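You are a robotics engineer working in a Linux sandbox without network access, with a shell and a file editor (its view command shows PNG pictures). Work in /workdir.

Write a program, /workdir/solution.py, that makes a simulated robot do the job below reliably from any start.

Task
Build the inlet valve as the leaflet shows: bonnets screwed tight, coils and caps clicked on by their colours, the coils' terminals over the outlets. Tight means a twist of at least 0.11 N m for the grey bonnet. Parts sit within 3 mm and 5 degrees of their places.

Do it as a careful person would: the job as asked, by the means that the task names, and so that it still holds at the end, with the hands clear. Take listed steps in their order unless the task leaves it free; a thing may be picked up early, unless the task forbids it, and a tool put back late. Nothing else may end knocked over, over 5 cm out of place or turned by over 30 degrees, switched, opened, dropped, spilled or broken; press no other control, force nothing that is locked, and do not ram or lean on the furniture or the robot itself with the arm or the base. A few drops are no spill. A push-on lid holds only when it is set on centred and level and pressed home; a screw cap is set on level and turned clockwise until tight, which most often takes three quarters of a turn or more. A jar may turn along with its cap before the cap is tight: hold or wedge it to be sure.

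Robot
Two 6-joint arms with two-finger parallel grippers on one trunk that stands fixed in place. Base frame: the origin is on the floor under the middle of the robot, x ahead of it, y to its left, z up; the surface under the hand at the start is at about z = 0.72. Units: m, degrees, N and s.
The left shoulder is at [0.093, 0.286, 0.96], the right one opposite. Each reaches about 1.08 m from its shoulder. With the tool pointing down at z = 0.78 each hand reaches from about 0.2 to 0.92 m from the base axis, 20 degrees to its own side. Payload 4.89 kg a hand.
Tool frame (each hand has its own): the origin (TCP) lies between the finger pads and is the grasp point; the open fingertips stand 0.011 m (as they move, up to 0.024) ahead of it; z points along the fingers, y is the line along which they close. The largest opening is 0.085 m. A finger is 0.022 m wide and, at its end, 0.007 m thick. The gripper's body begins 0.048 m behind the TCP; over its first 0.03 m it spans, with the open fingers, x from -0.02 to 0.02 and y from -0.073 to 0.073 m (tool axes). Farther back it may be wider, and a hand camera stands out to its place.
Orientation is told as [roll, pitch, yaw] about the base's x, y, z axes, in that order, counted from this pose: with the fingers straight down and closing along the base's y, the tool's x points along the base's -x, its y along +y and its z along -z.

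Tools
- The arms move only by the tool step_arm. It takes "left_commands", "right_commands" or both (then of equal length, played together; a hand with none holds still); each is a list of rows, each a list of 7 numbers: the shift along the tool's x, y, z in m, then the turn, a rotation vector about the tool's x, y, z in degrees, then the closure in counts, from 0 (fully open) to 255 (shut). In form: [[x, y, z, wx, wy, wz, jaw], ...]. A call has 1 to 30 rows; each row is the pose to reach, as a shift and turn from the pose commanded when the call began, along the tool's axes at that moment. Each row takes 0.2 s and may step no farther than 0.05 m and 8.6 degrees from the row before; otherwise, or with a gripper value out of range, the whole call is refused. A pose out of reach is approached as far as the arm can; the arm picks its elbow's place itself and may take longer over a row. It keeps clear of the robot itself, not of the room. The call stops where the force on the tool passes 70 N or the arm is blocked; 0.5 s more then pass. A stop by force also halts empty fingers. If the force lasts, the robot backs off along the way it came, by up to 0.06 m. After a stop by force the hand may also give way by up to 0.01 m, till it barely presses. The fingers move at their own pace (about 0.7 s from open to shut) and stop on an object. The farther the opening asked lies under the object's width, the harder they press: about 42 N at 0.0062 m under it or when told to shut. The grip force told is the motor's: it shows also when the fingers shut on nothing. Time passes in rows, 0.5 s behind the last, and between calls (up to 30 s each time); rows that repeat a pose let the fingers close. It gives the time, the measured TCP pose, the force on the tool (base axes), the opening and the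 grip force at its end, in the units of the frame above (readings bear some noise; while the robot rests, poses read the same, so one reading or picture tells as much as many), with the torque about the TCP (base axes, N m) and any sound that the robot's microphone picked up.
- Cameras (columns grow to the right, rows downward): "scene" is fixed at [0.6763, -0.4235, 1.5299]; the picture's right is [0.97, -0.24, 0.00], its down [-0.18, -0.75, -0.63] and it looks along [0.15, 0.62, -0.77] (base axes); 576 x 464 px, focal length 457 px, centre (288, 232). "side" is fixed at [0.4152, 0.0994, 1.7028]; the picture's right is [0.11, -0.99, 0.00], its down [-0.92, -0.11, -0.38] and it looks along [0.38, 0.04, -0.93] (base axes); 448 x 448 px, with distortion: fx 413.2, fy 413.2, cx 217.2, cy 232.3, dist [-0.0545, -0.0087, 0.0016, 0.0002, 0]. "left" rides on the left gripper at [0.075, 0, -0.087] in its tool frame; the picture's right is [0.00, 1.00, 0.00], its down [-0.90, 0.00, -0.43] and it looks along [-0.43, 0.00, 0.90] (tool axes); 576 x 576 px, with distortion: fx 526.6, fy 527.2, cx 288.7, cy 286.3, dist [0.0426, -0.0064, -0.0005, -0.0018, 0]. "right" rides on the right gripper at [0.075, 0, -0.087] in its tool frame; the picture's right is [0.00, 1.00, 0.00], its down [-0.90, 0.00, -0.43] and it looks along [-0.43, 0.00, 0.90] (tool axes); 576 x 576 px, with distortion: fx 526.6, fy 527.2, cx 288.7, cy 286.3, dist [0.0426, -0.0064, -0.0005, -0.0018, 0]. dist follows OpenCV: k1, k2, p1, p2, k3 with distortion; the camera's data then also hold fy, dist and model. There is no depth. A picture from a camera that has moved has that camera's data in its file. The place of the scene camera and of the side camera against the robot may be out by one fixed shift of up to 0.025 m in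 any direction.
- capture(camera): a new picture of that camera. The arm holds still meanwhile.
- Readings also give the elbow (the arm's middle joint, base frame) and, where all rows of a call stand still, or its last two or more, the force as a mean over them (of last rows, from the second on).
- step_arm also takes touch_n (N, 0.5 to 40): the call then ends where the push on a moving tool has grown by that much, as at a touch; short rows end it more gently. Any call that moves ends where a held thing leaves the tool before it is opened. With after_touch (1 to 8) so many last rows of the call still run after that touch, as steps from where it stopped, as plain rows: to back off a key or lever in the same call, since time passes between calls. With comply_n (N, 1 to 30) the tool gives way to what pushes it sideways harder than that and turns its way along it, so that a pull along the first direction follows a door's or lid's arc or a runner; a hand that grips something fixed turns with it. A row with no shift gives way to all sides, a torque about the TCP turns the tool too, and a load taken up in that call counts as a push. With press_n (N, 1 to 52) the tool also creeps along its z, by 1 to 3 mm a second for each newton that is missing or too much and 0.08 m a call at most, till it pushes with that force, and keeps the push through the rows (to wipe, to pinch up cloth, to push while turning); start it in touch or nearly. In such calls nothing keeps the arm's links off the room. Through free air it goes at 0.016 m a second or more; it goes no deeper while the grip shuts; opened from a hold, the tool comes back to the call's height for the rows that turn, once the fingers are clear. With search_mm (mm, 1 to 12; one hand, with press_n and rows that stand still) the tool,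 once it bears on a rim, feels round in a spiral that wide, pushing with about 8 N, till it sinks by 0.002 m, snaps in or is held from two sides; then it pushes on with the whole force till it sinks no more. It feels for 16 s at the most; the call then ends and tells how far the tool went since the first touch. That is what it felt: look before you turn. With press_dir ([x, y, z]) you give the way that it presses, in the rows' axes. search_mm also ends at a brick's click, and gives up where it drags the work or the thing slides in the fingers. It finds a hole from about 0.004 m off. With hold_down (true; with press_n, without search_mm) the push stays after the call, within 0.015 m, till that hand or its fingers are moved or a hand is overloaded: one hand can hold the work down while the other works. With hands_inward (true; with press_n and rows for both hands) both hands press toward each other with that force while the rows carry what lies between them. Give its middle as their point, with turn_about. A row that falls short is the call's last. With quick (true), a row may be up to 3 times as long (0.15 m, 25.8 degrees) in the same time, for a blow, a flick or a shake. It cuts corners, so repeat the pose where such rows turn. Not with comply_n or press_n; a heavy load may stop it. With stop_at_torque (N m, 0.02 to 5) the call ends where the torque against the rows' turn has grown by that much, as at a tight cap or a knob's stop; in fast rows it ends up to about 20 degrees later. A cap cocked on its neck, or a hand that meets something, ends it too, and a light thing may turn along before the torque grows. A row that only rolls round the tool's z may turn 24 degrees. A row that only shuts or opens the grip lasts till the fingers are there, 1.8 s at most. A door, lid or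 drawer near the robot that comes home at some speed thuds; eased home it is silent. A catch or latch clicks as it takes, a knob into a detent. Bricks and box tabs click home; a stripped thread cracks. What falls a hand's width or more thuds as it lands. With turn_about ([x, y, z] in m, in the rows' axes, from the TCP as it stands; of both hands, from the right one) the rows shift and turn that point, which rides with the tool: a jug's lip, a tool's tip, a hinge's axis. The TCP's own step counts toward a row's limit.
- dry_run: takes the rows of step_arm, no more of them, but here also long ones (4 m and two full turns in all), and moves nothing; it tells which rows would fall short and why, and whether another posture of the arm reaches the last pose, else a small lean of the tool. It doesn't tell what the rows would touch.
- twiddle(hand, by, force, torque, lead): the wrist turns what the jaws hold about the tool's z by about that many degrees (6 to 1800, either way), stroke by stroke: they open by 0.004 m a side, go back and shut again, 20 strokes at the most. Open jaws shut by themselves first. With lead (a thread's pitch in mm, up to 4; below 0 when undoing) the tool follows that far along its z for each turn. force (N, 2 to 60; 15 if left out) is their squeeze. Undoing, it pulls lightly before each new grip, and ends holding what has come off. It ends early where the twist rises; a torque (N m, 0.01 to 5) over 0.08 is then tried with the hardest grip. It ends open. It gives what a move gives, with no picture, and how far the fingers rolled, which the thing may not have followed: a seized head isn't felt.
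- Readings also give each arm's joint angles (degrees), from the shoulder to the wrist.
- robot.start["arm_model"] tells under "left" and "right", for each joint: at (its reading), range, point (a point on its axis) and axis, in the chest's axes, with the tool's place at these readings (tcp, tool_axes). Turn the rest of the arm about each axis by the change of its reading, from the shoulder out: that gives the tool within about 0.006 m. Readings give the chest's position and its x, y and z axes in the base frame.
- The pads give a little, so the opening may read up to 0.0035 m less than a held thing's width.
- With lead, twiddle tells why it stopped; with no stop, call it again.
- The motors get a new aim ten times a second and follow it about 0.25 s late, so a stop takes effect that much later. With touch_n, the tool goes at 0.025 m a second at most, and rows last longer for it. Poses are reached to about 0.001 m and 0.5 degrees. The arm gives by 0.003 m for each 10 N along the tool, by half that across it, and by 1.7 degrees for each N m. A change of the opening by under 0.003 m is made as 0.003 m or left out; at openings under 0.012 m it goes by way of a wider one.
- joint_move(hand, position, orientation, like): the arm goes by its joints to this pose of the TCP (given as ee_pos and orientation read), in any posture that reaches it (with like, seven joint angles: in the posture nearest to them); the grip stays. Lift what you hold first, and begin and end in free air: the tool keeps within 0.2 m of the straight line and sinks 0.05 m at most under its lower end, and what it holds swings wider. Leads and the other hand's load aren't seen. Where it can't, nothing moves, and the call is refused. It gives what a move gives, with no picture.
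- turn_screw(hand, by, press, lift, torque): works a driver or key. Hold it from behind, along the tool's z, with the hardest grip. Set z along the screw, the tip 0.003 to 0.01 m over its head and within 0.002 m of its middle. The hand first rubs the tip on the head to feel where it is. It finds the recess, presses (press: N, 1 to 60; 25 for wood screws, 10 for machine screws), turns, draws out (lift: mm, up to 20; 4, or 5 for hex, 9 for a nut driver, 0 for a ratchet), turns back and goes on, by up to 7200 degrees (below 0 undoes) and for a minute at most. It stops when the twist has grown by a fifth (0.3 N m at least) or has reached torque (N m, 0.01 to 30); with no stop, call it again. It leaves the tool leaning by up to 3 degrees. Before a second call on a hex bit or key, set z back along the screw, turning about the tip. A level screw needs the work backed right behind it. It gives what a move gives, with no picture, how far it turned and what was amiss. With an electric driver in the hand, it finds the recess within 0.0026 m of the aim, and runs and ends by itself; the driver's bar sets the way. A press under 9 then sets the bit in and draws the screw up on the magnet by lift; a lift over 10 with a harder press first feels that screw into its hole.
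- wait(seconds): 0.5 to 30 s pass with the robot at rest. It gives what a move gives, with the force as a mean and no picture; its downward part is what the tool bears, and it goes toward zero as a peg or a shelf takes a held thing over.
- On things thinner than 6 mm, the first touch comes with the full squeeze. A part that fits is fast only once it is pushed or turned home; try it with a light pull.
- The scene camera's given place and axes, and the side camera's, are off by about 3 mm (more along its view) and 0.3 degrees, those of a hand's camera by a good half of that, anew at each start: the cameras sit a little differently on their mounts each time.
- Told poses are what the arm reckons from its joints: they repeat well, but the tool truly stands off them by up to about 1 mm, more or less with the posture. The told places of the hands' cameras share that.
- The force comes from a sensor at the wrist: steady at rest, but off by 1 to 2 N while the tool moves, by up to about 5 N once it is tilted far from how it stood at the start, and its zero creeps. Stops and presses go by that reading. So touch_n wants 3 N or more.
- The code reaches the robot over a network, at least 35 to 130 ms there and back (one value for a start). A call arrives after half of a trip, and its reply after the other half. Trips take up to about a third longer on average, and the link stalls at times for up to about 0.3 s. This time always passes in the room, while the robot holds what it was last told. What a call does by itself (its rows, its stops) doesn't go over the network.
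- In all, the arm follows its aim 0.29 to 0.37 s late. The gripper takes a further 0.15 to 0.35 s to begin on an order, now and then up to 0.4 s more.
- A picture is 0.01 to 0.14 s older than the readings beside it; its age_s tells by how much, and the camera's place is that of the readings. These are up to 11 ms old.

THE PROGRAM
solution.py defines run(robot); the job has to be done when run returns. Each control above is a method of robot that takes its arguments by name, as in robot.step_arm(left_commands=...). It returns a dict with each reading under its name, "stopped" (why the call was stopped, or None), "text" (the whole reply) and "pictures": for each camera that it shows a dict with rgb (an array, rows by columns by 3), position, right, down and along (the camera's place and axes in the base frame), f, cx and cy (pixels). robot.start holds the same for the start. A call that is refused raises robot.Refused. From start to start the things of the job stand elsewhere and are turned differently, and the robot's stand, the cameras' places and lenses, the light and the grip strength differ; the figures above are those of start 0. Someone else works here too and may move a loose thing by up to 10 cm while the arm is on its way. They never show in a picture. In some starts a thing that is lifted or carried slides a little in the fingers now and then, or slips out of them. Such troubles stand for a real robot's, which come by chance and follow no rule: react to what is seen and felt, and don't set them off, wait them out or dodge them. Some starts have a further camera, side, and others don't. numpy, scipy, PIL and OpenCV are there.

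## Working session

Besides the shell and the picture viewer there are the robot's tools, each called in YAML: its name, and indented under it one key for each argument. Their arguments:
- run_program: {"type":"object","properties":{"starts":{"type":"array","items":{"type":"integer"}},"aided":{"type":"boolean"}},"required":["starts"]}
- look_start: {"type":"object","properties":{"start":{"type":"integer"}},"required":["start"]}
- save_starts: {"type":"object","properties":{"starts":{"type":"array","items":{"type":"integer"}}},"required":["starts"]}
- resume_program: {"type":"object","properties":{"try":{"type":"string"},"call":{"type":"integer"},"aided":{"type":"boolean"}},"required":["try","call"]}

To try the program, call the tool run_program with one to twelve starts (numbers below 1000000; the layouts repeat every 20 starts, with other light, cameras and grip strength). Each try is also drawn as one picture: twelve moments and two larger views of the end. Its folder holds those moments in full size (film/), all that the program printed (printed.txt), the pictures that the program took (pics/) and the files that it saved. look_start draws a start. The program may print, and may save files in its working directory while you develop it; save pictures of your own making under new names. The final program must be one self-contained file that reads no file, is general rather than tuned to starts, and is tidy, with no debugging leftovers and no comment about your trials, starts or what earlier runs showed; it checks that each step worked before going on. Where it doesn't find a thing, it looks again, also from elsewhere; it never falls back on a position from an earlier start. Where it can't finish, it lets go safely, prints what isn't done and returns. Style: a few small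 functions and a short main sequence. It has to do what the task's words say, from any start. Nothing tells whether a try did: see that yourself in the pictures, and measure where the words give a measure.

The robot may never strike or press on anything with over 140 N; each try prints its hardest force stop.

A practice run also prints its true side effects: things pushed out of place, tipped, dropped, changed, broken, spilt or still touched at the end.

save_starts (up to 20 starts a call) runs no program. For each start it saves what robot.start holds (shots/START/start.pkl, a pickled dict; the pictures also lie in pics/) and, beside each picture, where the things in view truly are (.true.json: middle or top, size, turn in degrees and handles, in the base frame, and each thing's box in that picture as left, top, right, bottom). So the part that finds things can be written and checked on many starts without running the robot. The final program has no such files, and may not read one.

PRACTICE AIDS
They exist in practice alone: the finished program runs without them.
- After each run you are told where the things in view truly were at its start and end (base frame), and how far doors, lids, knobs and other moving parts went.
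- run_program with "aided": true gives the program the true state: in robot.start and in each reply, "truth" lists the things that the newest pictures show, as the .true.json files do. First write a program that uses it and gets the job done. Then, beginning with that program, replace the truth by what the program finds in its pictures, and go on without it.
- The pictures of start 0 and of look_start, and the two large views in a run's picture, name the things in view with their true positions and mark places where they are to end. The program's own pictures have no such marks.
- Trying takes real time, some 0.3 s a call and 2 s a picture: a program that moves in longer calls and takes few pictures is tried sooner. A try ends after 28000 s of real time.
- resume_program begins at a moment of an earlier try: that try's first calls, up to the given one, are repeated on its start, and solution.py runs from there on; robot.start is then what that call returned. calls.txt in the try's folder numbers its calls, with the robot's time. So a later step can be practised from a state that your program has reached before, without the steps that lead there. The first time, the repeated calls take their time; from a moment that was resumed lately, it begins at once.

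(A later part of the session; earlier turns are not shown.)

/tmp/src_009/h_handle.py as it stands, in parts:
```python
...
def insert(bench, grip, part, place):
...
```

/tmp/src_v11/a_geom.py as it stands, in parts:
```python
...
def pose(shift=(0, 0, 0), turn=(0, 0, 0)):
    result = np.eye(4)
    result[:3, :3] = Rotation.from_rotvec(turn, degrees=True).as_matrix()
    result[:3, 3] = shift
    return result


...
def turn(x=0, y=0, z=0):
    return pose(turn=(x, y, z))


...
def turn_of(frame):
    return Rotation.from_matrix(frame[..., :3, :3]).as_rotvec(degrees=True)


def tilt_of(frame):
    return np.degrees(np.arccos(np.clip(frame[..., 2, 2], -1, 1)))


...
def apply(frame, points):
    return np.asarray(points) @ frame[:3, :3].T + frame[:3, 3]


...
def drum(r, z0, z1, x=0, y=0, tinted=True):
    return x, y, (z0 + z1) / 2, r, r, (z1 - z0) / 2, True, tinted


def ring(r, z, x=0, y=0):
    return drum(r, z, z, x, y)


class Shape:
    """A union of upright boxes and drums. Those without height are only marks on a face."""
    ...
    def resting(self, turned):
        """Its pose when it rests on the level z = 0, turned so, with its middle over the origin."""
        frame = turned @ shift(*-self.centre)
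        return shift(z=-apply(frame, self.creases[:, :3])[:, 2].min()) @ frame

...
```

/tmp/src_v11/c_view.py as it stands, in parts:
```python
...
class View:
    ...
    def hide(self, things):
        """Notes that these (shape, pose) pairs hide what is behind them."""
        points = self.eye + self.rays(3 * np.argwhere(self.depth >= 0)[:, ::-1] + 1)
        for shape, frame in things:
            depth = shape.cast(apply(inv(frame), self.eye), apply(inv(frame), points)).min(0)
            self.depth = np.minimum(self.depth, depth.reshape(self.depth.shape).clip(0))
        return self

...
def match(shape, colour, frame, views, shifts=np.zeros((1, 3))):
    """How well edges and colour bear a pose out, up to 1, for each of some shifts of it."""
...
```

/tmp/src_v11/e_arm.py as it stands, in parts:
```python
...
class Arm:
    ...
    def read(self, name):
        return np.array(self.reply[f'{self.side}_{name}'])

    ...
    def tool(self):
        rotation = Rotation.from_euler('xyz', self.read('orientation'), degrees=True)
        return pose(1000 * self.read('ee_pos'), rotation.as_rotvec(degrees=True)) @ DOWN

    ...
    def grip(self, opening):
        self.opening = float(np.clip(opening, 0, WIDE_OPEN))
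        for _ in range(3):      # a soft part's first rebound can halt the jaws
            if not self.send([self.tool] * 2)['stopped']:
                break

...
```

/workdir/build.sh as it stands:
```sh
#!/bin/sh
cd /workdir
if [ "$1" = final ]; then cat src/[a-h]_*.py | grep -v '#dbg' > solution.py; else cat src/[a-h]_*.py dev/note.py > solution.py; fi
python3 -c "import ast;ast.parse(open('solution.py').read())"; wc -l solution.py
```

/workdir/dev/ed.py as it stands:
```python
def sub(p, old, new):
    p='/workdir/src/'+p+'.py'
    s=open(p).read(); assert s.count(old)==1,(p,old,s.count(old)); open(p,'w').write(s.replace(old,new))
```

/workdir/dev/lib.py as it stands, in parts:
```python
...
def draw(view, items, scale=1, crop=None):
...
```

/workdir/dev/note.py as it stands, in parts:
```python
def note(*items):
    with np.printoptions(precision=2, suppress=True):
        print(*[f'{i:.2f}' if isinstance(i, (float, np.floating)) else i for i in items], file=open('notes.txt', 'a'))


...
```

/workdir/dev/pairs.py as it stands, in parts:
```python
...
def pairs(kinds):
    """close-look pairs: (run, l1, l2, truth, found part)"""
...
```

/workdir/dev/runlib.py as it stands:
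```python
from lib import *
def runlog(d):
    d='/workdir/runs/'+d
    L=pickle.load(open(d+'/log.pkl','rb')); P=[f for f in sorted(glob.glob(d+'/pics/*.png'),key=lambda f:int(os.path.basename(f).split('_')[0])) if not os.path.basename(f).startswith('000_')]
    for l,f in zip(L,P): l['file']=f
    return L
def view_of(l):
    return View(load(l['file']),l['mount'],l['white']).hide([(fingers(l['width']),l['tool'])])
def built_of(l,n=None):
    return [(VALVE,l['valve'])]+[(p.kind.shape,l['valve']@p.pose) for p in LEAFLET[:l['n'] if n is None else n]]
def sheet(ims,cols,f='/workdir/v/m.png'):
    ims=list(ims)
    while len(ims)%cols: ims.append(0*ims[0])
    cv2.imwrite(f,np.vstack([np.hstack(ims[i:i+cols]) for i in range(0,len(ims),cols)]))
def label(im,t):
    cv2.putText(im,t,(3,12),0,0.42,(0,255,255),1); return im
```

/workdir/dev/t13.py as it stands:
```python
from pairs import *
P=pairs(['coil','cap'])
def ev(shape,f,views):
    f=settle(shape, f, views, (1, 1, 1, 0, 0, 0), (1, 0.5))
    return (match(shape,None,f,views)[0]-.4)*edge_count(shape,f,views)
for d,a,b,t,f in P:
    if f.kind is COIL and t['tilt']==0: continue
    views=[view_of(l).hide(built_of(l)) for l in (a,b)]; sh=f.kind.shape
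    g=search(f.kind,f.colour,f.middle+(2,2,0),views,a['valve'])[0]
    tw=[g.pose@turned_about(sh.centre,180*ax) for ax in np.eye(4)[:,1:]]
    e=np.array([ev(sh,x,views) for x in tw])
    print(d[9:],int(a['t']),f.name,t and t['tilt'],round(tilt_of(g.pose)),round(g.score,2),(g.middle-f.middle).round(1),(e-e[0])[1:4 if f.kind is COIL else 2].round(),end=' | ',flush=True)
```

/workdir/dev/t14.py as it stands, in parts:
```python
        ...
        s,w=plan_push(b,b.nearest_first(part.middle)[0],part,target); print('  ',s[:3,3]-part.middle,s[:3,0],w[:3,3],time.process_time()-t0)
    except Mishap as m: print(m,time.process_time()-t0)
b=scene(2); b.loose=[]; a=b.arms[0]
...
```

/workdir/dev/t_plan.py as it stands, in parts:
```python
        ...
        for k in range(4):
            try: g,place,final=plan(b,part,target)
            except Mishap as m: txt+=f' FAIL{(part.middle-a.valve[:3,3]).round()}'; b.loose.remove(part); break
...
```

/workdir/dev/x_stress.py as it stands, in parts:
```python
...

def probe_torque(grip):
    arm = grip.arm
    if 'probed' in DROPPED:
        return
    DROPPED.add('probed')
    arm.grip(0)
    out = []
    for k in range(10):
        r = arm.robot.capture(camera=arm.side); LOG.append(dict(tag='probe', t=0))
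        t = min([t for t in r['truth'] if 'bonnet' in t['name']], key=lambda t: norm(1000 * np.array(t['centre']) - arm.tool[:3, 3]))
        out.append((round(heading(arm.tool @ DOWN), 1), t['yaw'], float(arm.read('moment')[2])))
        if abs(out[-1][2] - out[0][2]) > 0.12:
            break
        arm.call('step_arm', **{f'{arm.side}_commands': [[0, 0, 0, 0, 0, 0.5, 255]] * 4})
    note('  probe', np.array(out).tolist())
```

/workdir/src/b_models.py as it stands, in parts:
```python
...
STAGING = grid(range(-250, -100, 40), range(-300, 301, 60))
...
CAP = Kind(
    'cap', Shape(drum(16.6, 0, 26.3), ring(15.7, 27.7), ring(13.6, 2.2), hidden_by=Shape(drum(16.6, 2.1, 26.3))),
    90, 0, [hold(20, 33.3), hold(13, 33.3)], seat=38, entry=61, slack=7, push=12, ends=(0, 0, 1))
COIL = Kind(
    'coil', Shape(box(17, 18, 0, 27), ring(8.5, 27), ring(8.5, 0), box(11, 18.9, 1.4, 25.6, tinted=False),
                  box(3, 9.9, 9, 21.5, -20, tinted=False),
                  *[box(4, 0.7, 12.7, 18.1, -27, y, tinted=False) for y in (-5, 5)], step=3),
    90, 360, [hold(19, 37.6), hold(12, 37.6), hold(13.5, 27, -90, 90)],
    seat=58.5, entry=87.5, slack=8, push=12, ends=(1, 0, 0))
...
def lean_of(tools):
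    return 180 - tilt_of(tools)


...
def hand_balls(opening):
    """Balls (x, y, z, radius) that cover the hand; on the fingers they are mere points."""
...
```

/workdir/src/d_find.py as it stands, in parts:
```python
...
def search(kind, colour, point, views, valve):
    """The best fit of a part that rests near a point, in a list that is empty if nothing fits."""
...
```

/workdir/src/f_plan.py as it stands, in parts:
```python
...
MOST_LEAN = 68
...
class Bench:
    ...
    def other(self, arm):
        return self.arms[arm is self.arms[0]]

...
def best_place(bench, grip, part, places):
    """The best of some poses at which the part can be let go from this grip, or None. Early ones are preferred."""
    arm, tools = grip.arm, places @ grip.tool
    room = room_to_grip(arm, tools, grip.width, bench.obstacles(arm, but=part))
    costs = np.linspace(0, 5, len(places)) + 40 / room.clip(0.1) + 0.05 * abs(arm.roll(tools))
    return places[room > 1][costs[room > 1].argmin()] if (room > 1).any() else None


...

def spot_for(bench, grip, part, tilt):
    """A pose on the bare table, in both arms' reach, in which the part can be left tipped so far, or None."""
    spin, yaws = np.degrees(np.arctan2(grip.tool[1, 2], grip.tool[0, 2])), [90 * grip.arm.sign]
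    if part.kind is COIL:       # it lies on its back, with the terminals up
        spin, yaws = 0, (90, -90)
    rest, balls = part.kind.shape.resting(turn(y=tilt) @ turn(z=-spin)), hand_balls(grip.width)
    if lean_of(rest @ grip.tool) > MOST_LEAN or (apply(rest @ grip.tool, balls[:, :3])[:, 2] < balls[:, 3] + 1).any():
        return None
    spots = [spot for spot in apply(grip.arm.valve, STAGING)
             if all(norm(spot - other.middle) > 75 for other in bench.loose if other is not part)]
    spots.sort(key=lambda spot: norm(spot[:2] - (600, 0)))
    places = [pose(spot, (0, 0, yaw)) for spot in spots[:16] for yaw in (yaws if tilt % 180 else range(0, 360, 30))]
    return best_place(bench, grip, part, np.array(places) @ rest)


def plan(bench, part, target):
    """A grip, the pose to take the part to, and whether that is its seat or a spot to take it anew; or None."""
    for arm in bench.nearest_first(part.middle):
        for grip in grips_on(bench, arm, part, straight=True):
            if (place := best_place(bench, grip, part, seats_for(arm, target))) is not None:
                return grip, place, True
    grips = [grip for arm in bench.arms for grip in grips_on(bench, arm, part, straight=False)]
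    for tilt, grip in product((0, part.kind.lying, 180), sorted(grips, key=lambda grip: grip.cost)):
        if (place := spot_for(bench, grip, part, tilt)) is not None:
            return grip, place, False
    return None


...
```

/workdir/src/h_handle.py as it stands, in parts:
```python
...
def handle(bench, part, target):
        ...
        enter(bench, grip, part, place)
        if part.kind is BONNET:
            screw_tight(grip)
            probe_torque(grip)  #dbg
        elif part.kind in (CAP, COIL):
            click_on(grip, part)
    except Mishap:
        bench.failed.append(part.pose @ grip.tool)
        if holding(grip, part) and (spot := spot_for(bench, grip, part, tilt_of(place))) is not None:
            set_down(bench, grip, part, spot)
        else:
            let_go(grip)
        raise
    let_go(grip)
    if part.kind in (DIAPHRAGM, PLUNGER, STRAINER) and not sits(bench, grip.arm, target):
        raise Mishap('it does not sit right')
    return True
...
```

```bash
cd /workdir && python3 - <<'E'
import sys; sys.path.insert(0,'dev')
from ed import sub
s=open('src/f_plan.py').read()
old=s[s.index('def spot_for'):s.index('def plan(')]
sub('f_plan',old,'''def spot_for(bench, grip, part, turned, yaws=range(0, 360, 30)):
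    """A pose on the bare table, in both arms' reach, in which the part can be left turned so, or None."""
    rest, balls = part.kind.shape.resting(pose(turn=turn_of(turned))), hand_balls(grip.width)
    if lean_of(rest @ grip.tool) > MOST_LEAN or (apply(rest @ grip.tool, balls[:, :3])[:, 2] < balls[:, 3] + 1).any():
        return None
    spots = [spot for spot in apply(grip.arm.valve, STAGING)
             if all(norm(spot - other.middle) > 75 for other in bench.loose if other is not part)]
    spots.sort(key=lambda spot: norm(spot[:2] - (600, 0)))
    return best_place(bench, grip, part, [pose(spot, (0, 0, yaw)) for spot in spots[:16] for yaw in yaws] @ rest)


def spot_to_lie(bench, grip, part):
    """A spot where the part lies crosswise, ready to be stood up; a coil lies with its terminals up."""
    if part.kind is COIL:
        return spot_for(bench, grip, part, turn(y=90), (90, -90))
    spin = np.degrees(np.arctan2(grip.tool[1, 2], grip.tool[0, 2]))
    return spot_for(bench, grip, part, turn(y=part.kind.lying) @ turn(z=-spin), [90 * grip.arm.sign])


''')
sub('f_plan','''    for tilt, grip in product((0, part.kind.lying, 180), sorted(grips, key=lambda grip: grip.cost)):
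        if (place := spot_for(bench, grip, part, tilt)) is not None:
            return grip, place, False
''','''    for turned, grip in product((turn(), None, turn(y=180), part.pose), sorted(grips, key=lambda grip: grip.cost)):
        place = spot_to_lie(bench, grip, part) if turned is None else spot_for(bench, grip, part, turned)
        if place is not None:
            return grip, place, False
''')
sub('h_handle','spot_for(bench, grip, part, tilt_of(place))','spot_for(bench, grip, part, place)')
E
cat > dev/t15.py <<'E'
from pairs import *
for d,a,b,t,f in pairs(['cap']):
    if 80<t['tilt']<100:
        views=[view_of(l).hide(built_of(l)) for l in (a,b)]
        g=search(f.kind,f.colour,f.middle+(2,2,0),views,a['valve'])[0]; print(d,f.pose[:3,2]@g.pose[:3,2])
E
sed -i 's/try: g,place,final=plan(b,part,target)/try: g,place,final=plan(b,part,target)/; s/except Mishap as m/except TypeError as m/' dev/t_plan.py
export OMP_NUM_THREADS=1 OPENBLAS_NUM_THREADS=1; (python3 dev/t_plan.py $(seq 0 19) > /tmp/a.txt 2>&1 &  python3 dev/t14.py | tail -10; python3 dev/t15.py; wait); cat /tmp/a.txt
```

```text
black diaphragm [174.  47.   0.]  r(t180>105 w24 65>10 x-0) l(t105>0 w17 65>40 x0) r(t0>0 w17 0>0 x0)
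grey bonnet [174.  47.   0.]  r(t180>105 w38 65>10 x-0) l(t105>0 w16 55>50 x0) r(t0>0 w16 0>0 x0)
orange strainer [174.  47.   0.]  r(t180>90 w19 65>25 x-0) l(t90>0 w14 45>45 x0) r(t0>0 w4 0>0 x0)
red cap [174.  47.   0.]  r(t180>90 w33 65>25 x-1) l(t90>0 w33 45>45 x0) r(t0>0 w33 0>0 x0)
red coil [174.  47.   0.]  r(t180>90 w38 50>40 x-1) l(t90>0 w38 50>40 x0) r(t0>0 w38 0>0 x0)
red coil [-39.  84.  39.]  r(t90>90 w38 10>10 x-1) r(t90>0 w38 50>40 x0) r(t0>0 w38 0>0 x0)
red coil [ 38. 104. 104.]  r(t90>90 w27 10>10 x-0) l(t90>90 w27 25>65 x-1) r(t90>0 w38 50>40 x0) r(t0>0 w38 0>0 x0)
red coil [-86.  31. -31.]  r(t90>90 w27 25>65 x-1) l(t90>0 w38 50>40 x0) r(t0>0 w38 0>0 x0)
red coil [  0. -50.   0.]  r(t50>0 w38 50>0 x0)
red coil [  -0. -130.   -0.]  r(t130>180 w38 0>50 x-0) l(t180>90 w38 50>40 x-1) l(t90>0 w38 50>40 x0) r(t0>0 w38 0>0 x0)
009_start22 0.9999789467974499
011_start40 -0.025367380549098484
011_start47 0.999978139594571
0 8s L L L L L L bon:l(t105 w16 45>60)L27 L bon:l(t105 w16 55>50)R27 str:r(t0 w4 0>0)L16 L L L coi:r(t0 w38 0>0)L6 coi:l(t0 w38 40>40)R6 R
1 5s L L L R L L bon:l(t105 w38 45>45 LY)l(t105 w16 55>50)L27 L bon:l(t105 w16 55>50)L27 R R R R R R R
2 7s dia:l(t105 w17 50>50 LY)r(t105 w17 65>40)R10 L L L L L bon:l(t105 w16 45>60)R27 L bon:l(t105 w38 20>20 LY)r(t105 w16 55>50)R27 R R R cap:r(t89 w33 44>45)R7 R coi:r(t0 w38 10>10)R6 R
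3 7s L L L L L L bon:l(t105 w38 27>25 LY)r(t105 w16 55>50)L27 L bon:l(t105 w16 45>60)R27 str:r(t0 w4 0>0)L16 R L R coi:r(t0 w38 0>0)L6 coi:l(t0 w38 25>25)R6 R
4 5s L L L L L L bon:l(t105 w38 25>25 LY)r(t105 w16 55>50)R27 L bon:l(t105 w38 25>25 LY)r(t105 w16 55>50)R27 R R R R R R R
5 7s L L L L L L bon:l(t105 w38 22>20 LY)r(t105 w16 55>50)L27 bon:l(t105 w38 15>15 LY)r(t105 w16 55>50)R27 bon:l(t85 w16 40>45)R27 L R L R coi:r(t0 w38 0>0)L6 coi:l(t0 w38 30>30)R6 coi:r(t0 w38 5>5)R6
6 3s L L L L L L bon:l(t105 w16 45>60)L27 bon:l(t105 w38 41>65)L27 bon:r(t105 w16 55>50)L27 R R R R R R R
7 3s L L L L L L L L bon:l(t105 w38 20>20 LY)r(t105 w16 55>50)L27 R R R R R coi:r(t0 w38 15>15)L6 R
8 8s L dia:l(t104 w17 44>45 LY)l(t105 w17 65>40)L10 dia:l(t0 w17 0>0)R10 L L R bon:l(t105 w16 41>65)L27 L bon:l(t116 w16 57>60)R27 R R R R R R R
9 3s L L L L L L bon:l(t105 w38 10>10 LY)r(t105 w16 55>50)L27 L bon:l(t105 w16 56>50)L27 R R R R R R R
10 4s L L L L L L bon:l(t105 w16 45>60)R27 L bon:l(t105 w38 30>30 LY)l(t105 w16 55>50)R27 str:r(t88 w14 43>45)R16 R R R R coi:r(t0 w38 5>5)R6 R
11 6s L L dia:l(t0 w17 0>0)R10 L L R bon:l(t105 w16 41>65)L27 L bon:l(t105 w16 56>50)R27 R R R R R coi:r(t0 w38 10>10)L6 R
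12 4s L L L L L L bon:l(t105 w38 5>5 LY)r(t105 w16 55>50)L27 L bon:l(t105 w16 55>50)L27 R str:r(t91 w19 36>35 LY)l(t90 w14 45>45)L16 R R R R R
13 3s L L L L L L L bon:l(t105 w16 50>55)L27 bon:l(t105 w16 50>55)L27 R R cap:r(t89 w33 44>45)L7 R R R R
14 8s L L L L L L bon:l(t105 w16 41>65)L27 L bon:l(t116 w16 66>50)R27 L L cap:r(t0 w33 0>0)L7 L coi:r(t0 w38 0>0)L6 coi:r(t0 w38 30>30)R6 coi:l(t0 w38 45>45)R6
15 4s L L L L L L bon:l(t105 w16 45>60)R27 L bon:l(t105 w16 55>50)R27 str:r(t0 w4 0>0)L16 R L R R coi:r(t0 w38 10>10)R6 R
16 3s L L L L plu:l(t91 w10 46>45)L11 L bon:r(t105 w16 45>60)L27 L bon:l(t93 w16 48>45)L27 R R R R R R R
17 3s L L L L L L bon:l(t105 w38 0>0 LY)r(t105 w16 55>50)R27 L L R R R R R coi:r(t0 w38 5>5)R6 R
18 4s L L L L L L bon:l(t105 w16 10>0 LY)r(t105 w16 55>50)L27 L bon:r(t105 w16 50>55)L27 str:r(t93 w14 48>45)L16 R R R R R coi:r(t0 w38 10>10)L6
19 3s L L L L L L bon:l(t105 w16 55>50)L27 L bon:l(t105 w16 55>50)L27 str:r(t91 w14 47>45)L16 L R R R R R
```

```bash
cd /workdir && cat > dev/t15.py <<'E'
from pairs import *
import lib
ims=[]
_r=lib.refine
def rf(p,v,va):
    q=_r(p,v,va); print('   ',p.pose[:3,2],match(p.kind.shape,p.colour,p.pose,v,np.zeros((2,3)))[0].round(2),'->',q.pose[:3,2],q.middle,round(q.score,2),match(p.kind.shape,None,q.pose,v)); return q
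lib.refine=rf
for d,a,b,t,f in pairs(['cap']):
    if 80<t['tilt']<100:
        views=[view_of(l).hide(built_of(l)) for l in (a,b)]
        print(f.pose[:3,2],f.middle)
        g=search(f.kind,f.colour,f.middle+(2,2,0),views,a['valve'])[0]; print(d,f.pose[:3,2]@g.pose[:3,2])
        ims+=[draw(w,[(g.kind.shape,g.pose,(0,255,0))],2.2,(f.middle,160)) for w in views]
sheet(ims,6)
E
export OMP_NUM_THREADS=1 OPENBLAS_NUM_THREADS=1; python3 dev/t15.py
```

```text
[-1.   -0.02  0.01] [ 696.07 -193.78  735.87]
    [-1.  0.  0.] 0.68 -> [-1.   -0.01  0.  ] [ 696.05 -193.78  736.92] 0.8 [0.53]
    [1. 0. 0.] 0.66 -> [ 1.    0.01 -0.02] [ 697.1  -193.78  737.14] 0.73 [0.41]
009_start22 0.9999789467974499
[ 0.62 -0.78 -0.05] [ 789.72 -111.72  744.51]
    [-0.87 -0.5   0.  ] 0.54 -> [-0.79 -0.61  0.1 ] [ 790.58 -112.7   744.02] 0.66 [0.35]
    [0.71 0.71 0.  ] 0.54 -> [0.78 0.62 0.03] [ 790.92 -112.59  743.21] 0.64 [0.33]
    [0. 0. 1.] 0.49 -> [0.21 0.28 0.94] [ 789.43 -113.49  740.78] 0.54 [0.34]
011_start40 -0.025367380549098484
[-0.87  0.49  0.03] [ 782.63 -304.52  744.57]
    [ 0.87 -0.5   0.  ] 0.58 -> [ 0.88 -0.47 -0.03] [ 783.14 -304.77  744.36] 0.71 [0.54]
    [-0.87  0.5   0.  ] 0.66 -> [-0.87  0.49  0.03] [ 782.65 -304.55  744.39] 0.72 [0.54]
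    [-0.5  -0.87  0.  ] 0.51 -> [-0.51 -0.86  0.03] [ 781.96 -305.48  744.13] 0.57 [0.3]
011_start47 0.999978139594571
```

View /workdir/v/m.png

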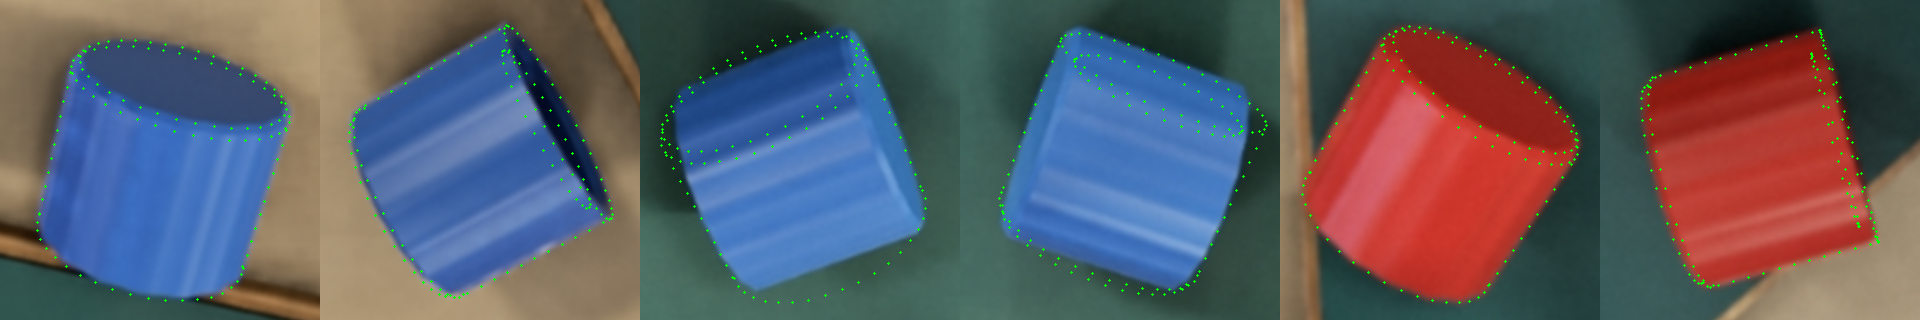

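```bash
cd /workdir && python3 - <<'E'
import sys; sys.path.insert(0,'dev')
from ed import sub
sub('b_models',"Shape(drum(16.6, 0, 26.3), ring(15.7, 27.7), ring(13.6, 2.2), hidden_by=Shape(drum(16.6, 2.1, 26.3)))","Shape(drum(16.6, 0, 27), ring(13.6, 1.7), hidden_by=Shape(drum(16.6, 1.6, 27)))")
sub('d_find',"starts[:8 if kind.period else 3]","starts[:8 if kind.period or kind is CAP else 3]")
E
export OMP_NUM_THREADS=1 OPENBLAS_NUM_THREADS=1; (python3 dev/t13.py > /tmp/a.txt 2>&1 &  python3 dev/t15.py; wait); cat /tmp/a.txt | tr '|' '\n' | grep cap | tr '\n' '|'
```

```text
[-1.   -0.02  0.01] [ 696.42 -193.77  735.87]
    [-1.  0.  0.] 0.72 -> [-1.   -0.02  0.01] [ 696.44 -193.76  737.05] 0.84 [0.63]
    [1. 0. 0.] 0.72 -> [ 1.    0.02 -0.01] [ 696.39 -193.74  737.07] 0.85 [0.62]
009_start22 -0.9999821903581998
[ 0.62 -0.78 -0.05] [ 789.5  -111.44  744.53]
    [0.71 0.71 0.  ] 0.55 -> [ 0.79  0.59 -0.15] [ 790.92 -112.63  743.05] 0.65 [0.35]
    [-0.87 -0.5   0.  ] 0.54 -> [-0.8  -0.59  0.13] [ 791.   -112.33  743.97] 0.67 [0.39]
    [0. 0. 1.] 0.49 -> [-0.    0.24  0.97] [ 791.81 -113.22  738.85] 0.57 [0.33]
    [ 0.  0. -1.] 0.48 -> [ 0.   -0.24 -0.97] [ 791.93 -112.74  740.51] 0.52 [0.24]
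    [-0.71  0.71  0.  ] 0.49 -> [-0.62  0.78  0.05] [ 789.61 -111.58  744.51] 0.8 [0.63]
    [ 0.71 -0.71  0.  ] 0.51 -> [ 0.62 -0.79 -0.03] [ 789.47 -111.35  744.21] 0.7 [0.49]
011_start40 -0.9999699474759447
[-0.87  0.49  0.03] [ 782.93 -304.69  744.56]
    [ 0.87 -0.5   0.  ] 0.71 -> [ 0.87 -0.48 -0.03] [ 782.9  -304.61  744.39] 0.77 [0.64]
    [-0.87  0.5   0.  ] 0.7 -> [-0.88  0.48  0.03] [ 782.89 -304.65  744.46] 0.76 [0.61]
    [-0.5  -0.87  0.  ] 0.52 -> [-0.57 -0.82  0.04] [ 782.32 -305.46  743.79] 0.6 [0.35]
    [0.5  0.87 0.  ] 0.52 -> [ 0.57  0.82 -0.04] [ 782.4  -305.51  744.05] 0.59 [0.33]
    [0. 0. 1.] 0.47 -> [ 0.04 -0.32  0.95] [ 783.09 -303.95  744.21] 0.62 [0.4]
011_start47 -0.9999822327307389
22 1007 red cap 0 0 0.89 [ 0.  -0.1  0.2] [-25.] | 22 1047 red cap 0 0 0.88 [0.  0.  1.3] [-25.] | 22 1093 blue cap 90 91 0.85 [-0.   0.   1.2] [-0.] | 22 1132 blue cap 0 0 0.9 [-0.   0.   1.1] [-26.] | 24 944 red cap 0 0 0.92 [-0.   0.   0.1] [-25.] | 24 987 blue cap 0 0 0.9 [-0.  0. -0.] [-25.] | 25 969 red cap 0 0 0.91 [-0.   0.   0.1] [-25.] | 25 1022 blue cap 0 0 0.9 [-0.  -0.   0.1] [-26.] | 26 869 red cap 0 0 0.9 [-0.   0.1  0.1] [-25.] | 26 906 blue cap 0 0 0.86 [0.  0.  0.1] [-25.] | 30 887 red cap 0 0 0.9 [ 0.  -0.1  0.2] [-25.] | 30 924 blue cap 0 0 0.84 [-0.   0.   1.4] [-25.] | 35 928 red cap 0 0 0.88 [-0. -0. -0.] [-25.] | 35 976 blue cap 0 0 0.87 [ 0.  -0.   0.1] [-26.] | 38 889 red cap 0 0 0.92 [-0.  -0.   0.1] [-26.] | 38 927 blue cap 0 0 0.86 [-0.1  0.   0.1] [-25.] | 39 958 red cap 0 0 0.88 [-0.  -0.1  0.1] [-25.] | 39 996 blue cap 0 0 0.89 [-0.  -0.   1.4] [-25.] | 40 1609 blue cap 0 0 0.9 [-0. -0.  0.] [-26.] | 40 1738 blue cap 88 87 0.8 [ 0.1 -0.1 -0. ] [-24.] | 40 1771 blue cap 180 180 0.89 [-0.  -0.   0.1] [-37.] | 40 2103 blue cap 180 179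 0.88 [-0.  -0.1  0.2] [-36.] | 40 2259 blue cap 180 180 0.88 [-0.  -0.1  0.1] [-37.] | 40 2747 blue cap 180 180 0.88 [-0.  -0.   0.2] [-37.] | 43 2101 red cap 0 1 0.84 [-0.  -0.   0.1] [-25.] | 43 2152 blue cap 0 0 0.89 [-0. -0.  0.] [-25.] | 47 1708 red cap 0 0 0.91 [-0.  0.  0.] [-25.] | 47 1823 red cap 89 92 0.77 [-0.   0.1 -0.2] [-7.] | 47 1856 red cap 0 0 0.88 [-0.  -0.2 -0.1] [-25.] | 47 1891 blue cap 0 0 0.86 [-0.  0.  0.] [-26.] | 47 2002 blue cap 0 0 0.87 [-0. -0.  0.] [-25.] | 51 3048 red cap 0 0 0.88 [-0.   0.1  0. ] [-25.] | 51 3088 blue cap 15 15 0.89 [-0.1  0.  -0.1] [-23.] | 56 1647 red cap 0 0 0.89 [ 0.   0.1 -0. ] [-26.] | 56 1688 blue cap 0 0 0.9 [-0. -0.  0.] [-23.] |
```

```bash
cd /workdir && python3 - <<'E'
import sys; sys.path.insert(0,'dev')
from ed import sub
sub('b_models',"Shape(drum(16.6, 0, 27), ring(13.6, 1.7), hidden_by=Shape(drum(16.6, 1.6, 27)))","Shape(drum(16.6, 0, 26.3), ring(15.7, 27.7), ring(13.6, 2), hidden_by=Shape(drum(16.6, 1.9, 26.3)))")
E
export OMP_NUM_THREADS=1 OPENBLAS_NUM_THREADS=1; (python3 dev/t13.py > /tmp/a.txt 2>&1 &  python3 dev/t15.py; wait); cat /tmp/a.txt | tr '|' '\n' | grep cap | grep -v 'cap 0 0' | tr '\n' '|'
```

```text
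[-1.   -0.02  0.01] [ 696.07 -193.78  735.87]
    [-1.  0.  0.] 0.69 -> [-1.   -0.01 -0.  ] [ 696.07 -193.77  736.91] 0.8 [0.54]
    [1. 0. 0.] 0.67 -> [ 1.    0.02 -0.02] [ 697.08 -193.8   737.11] 0.74 [0.41]
009_start22 0.9999644284209839
[ 0.62 -0.78 -0.05] [ 789.72 -111.72  744.51]
    [-0.87 -0.5   0.  ] 0.54 -> [-0.79 -0.61  0.1 ] [ 790.57 -112.68  744.04] 0.66 [0.35]
    [0.71 0.71 0.  ] 0.54 -> [0.79 0.62 0.01] [ 790.93 -112.58  743.34] 0.64 [0.33]
    [0. 0. 1.] 0.49 -> [0.21 0.28 0.94] [ 789.43 -113.49  740.78] 0.54 [0.34]
    [ 0.  0. -1.] 0.47 -> [-0.2  -0.24 -0.95] [ 790.54 -112.57  742.2 ] 0.53 [0.31]
    [-0.71  0.71  0.  ] 0.5 -> [-0.62  0.79  0.03] [ 789.52 -111.39  744.22] 0.73 [0.56]
    [ 0.71 -0.71  0.  ] 0.5 -> [ 0.62 -0.78 -0.07] [ 789.99 -112.    744.6 ] 0.68 [0.4]
011_start40 -0.9997786226062959
[-0.87  0.49  0.03] [ 782.63 -304.52  744.57]
    [ 0.87 -0.5   0.  ] 0.58 -> [ 0.88 -0.47 -0.02] [ 783.13 -304.81  744.3 ] 0.71 [0.55]
    [-0.87  0.5   0.  ] 0.66 -> [-0.87  0.49  0.03] [ 782.63 -304.54  744.42] 0.72 [0.54]
    [-0.5  -0.87  0.  ] 0.51 -> [-0.5  -0.86  0.03] [ 781.95 -305.47  744.11] 0.58 [0.3]
    [0.5  0.87 0.  ] 0.47 -> [ 0.56  0.83 -0.05] [ 782.58 -304.94  743.67] 0.58 [0.33]
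    [0. 0. 1.] 0.48 -> [ 0.09 -0.2   0.98] [ 782.29 -304.99  744.58] 0.61 [0.39]
    [ 0.  0. -1.] 0.47 -> [ 0.01  0.34 -0.94] [ 782.98 -304.    744.07] 0.57 [0.33]
011_start47 0.999987768443653
 22 1093 blue cap 90 90 0.8 [0. 0. 1.] [-38.] | 40 1738 blue cap 88 88 0.73 [-0.2  0.3 -0.3] [-34.] | 40 1771 blue cap 180 180 0.89 [-0.1 -0.   0. ] [-23.] | 40 2103 blue cap 180 179 0.88 [-0.1 -0.   0.1] [-24.] | 40 2259 blue cap 180 180 0.88 [-0.  -0.   0.1] [-25.] | 40 2747 blue cap 180 180 0.88 [-0.1 -0.   0. ] [-24.] | 47 1823 red cap 89 88 0.72 [ 0.  -0.  -0.2] [-9.] | 51 3088 blue cap 15 15 0.85 [-0.2 -0.1 -0.1] [-35.] |
```

```bash
cd /workdir && sed -i '/probe_torque/d' src/h_handle.py && python3 - <<'E'
for p in ('dev/note.py','dev/x_stress.py'):
    s=open(p).read(); open(p,'w').write(s[:s.index('\n\ndef probe_torque')])
E
./build.sh
```

```text
1230 solution.py
```

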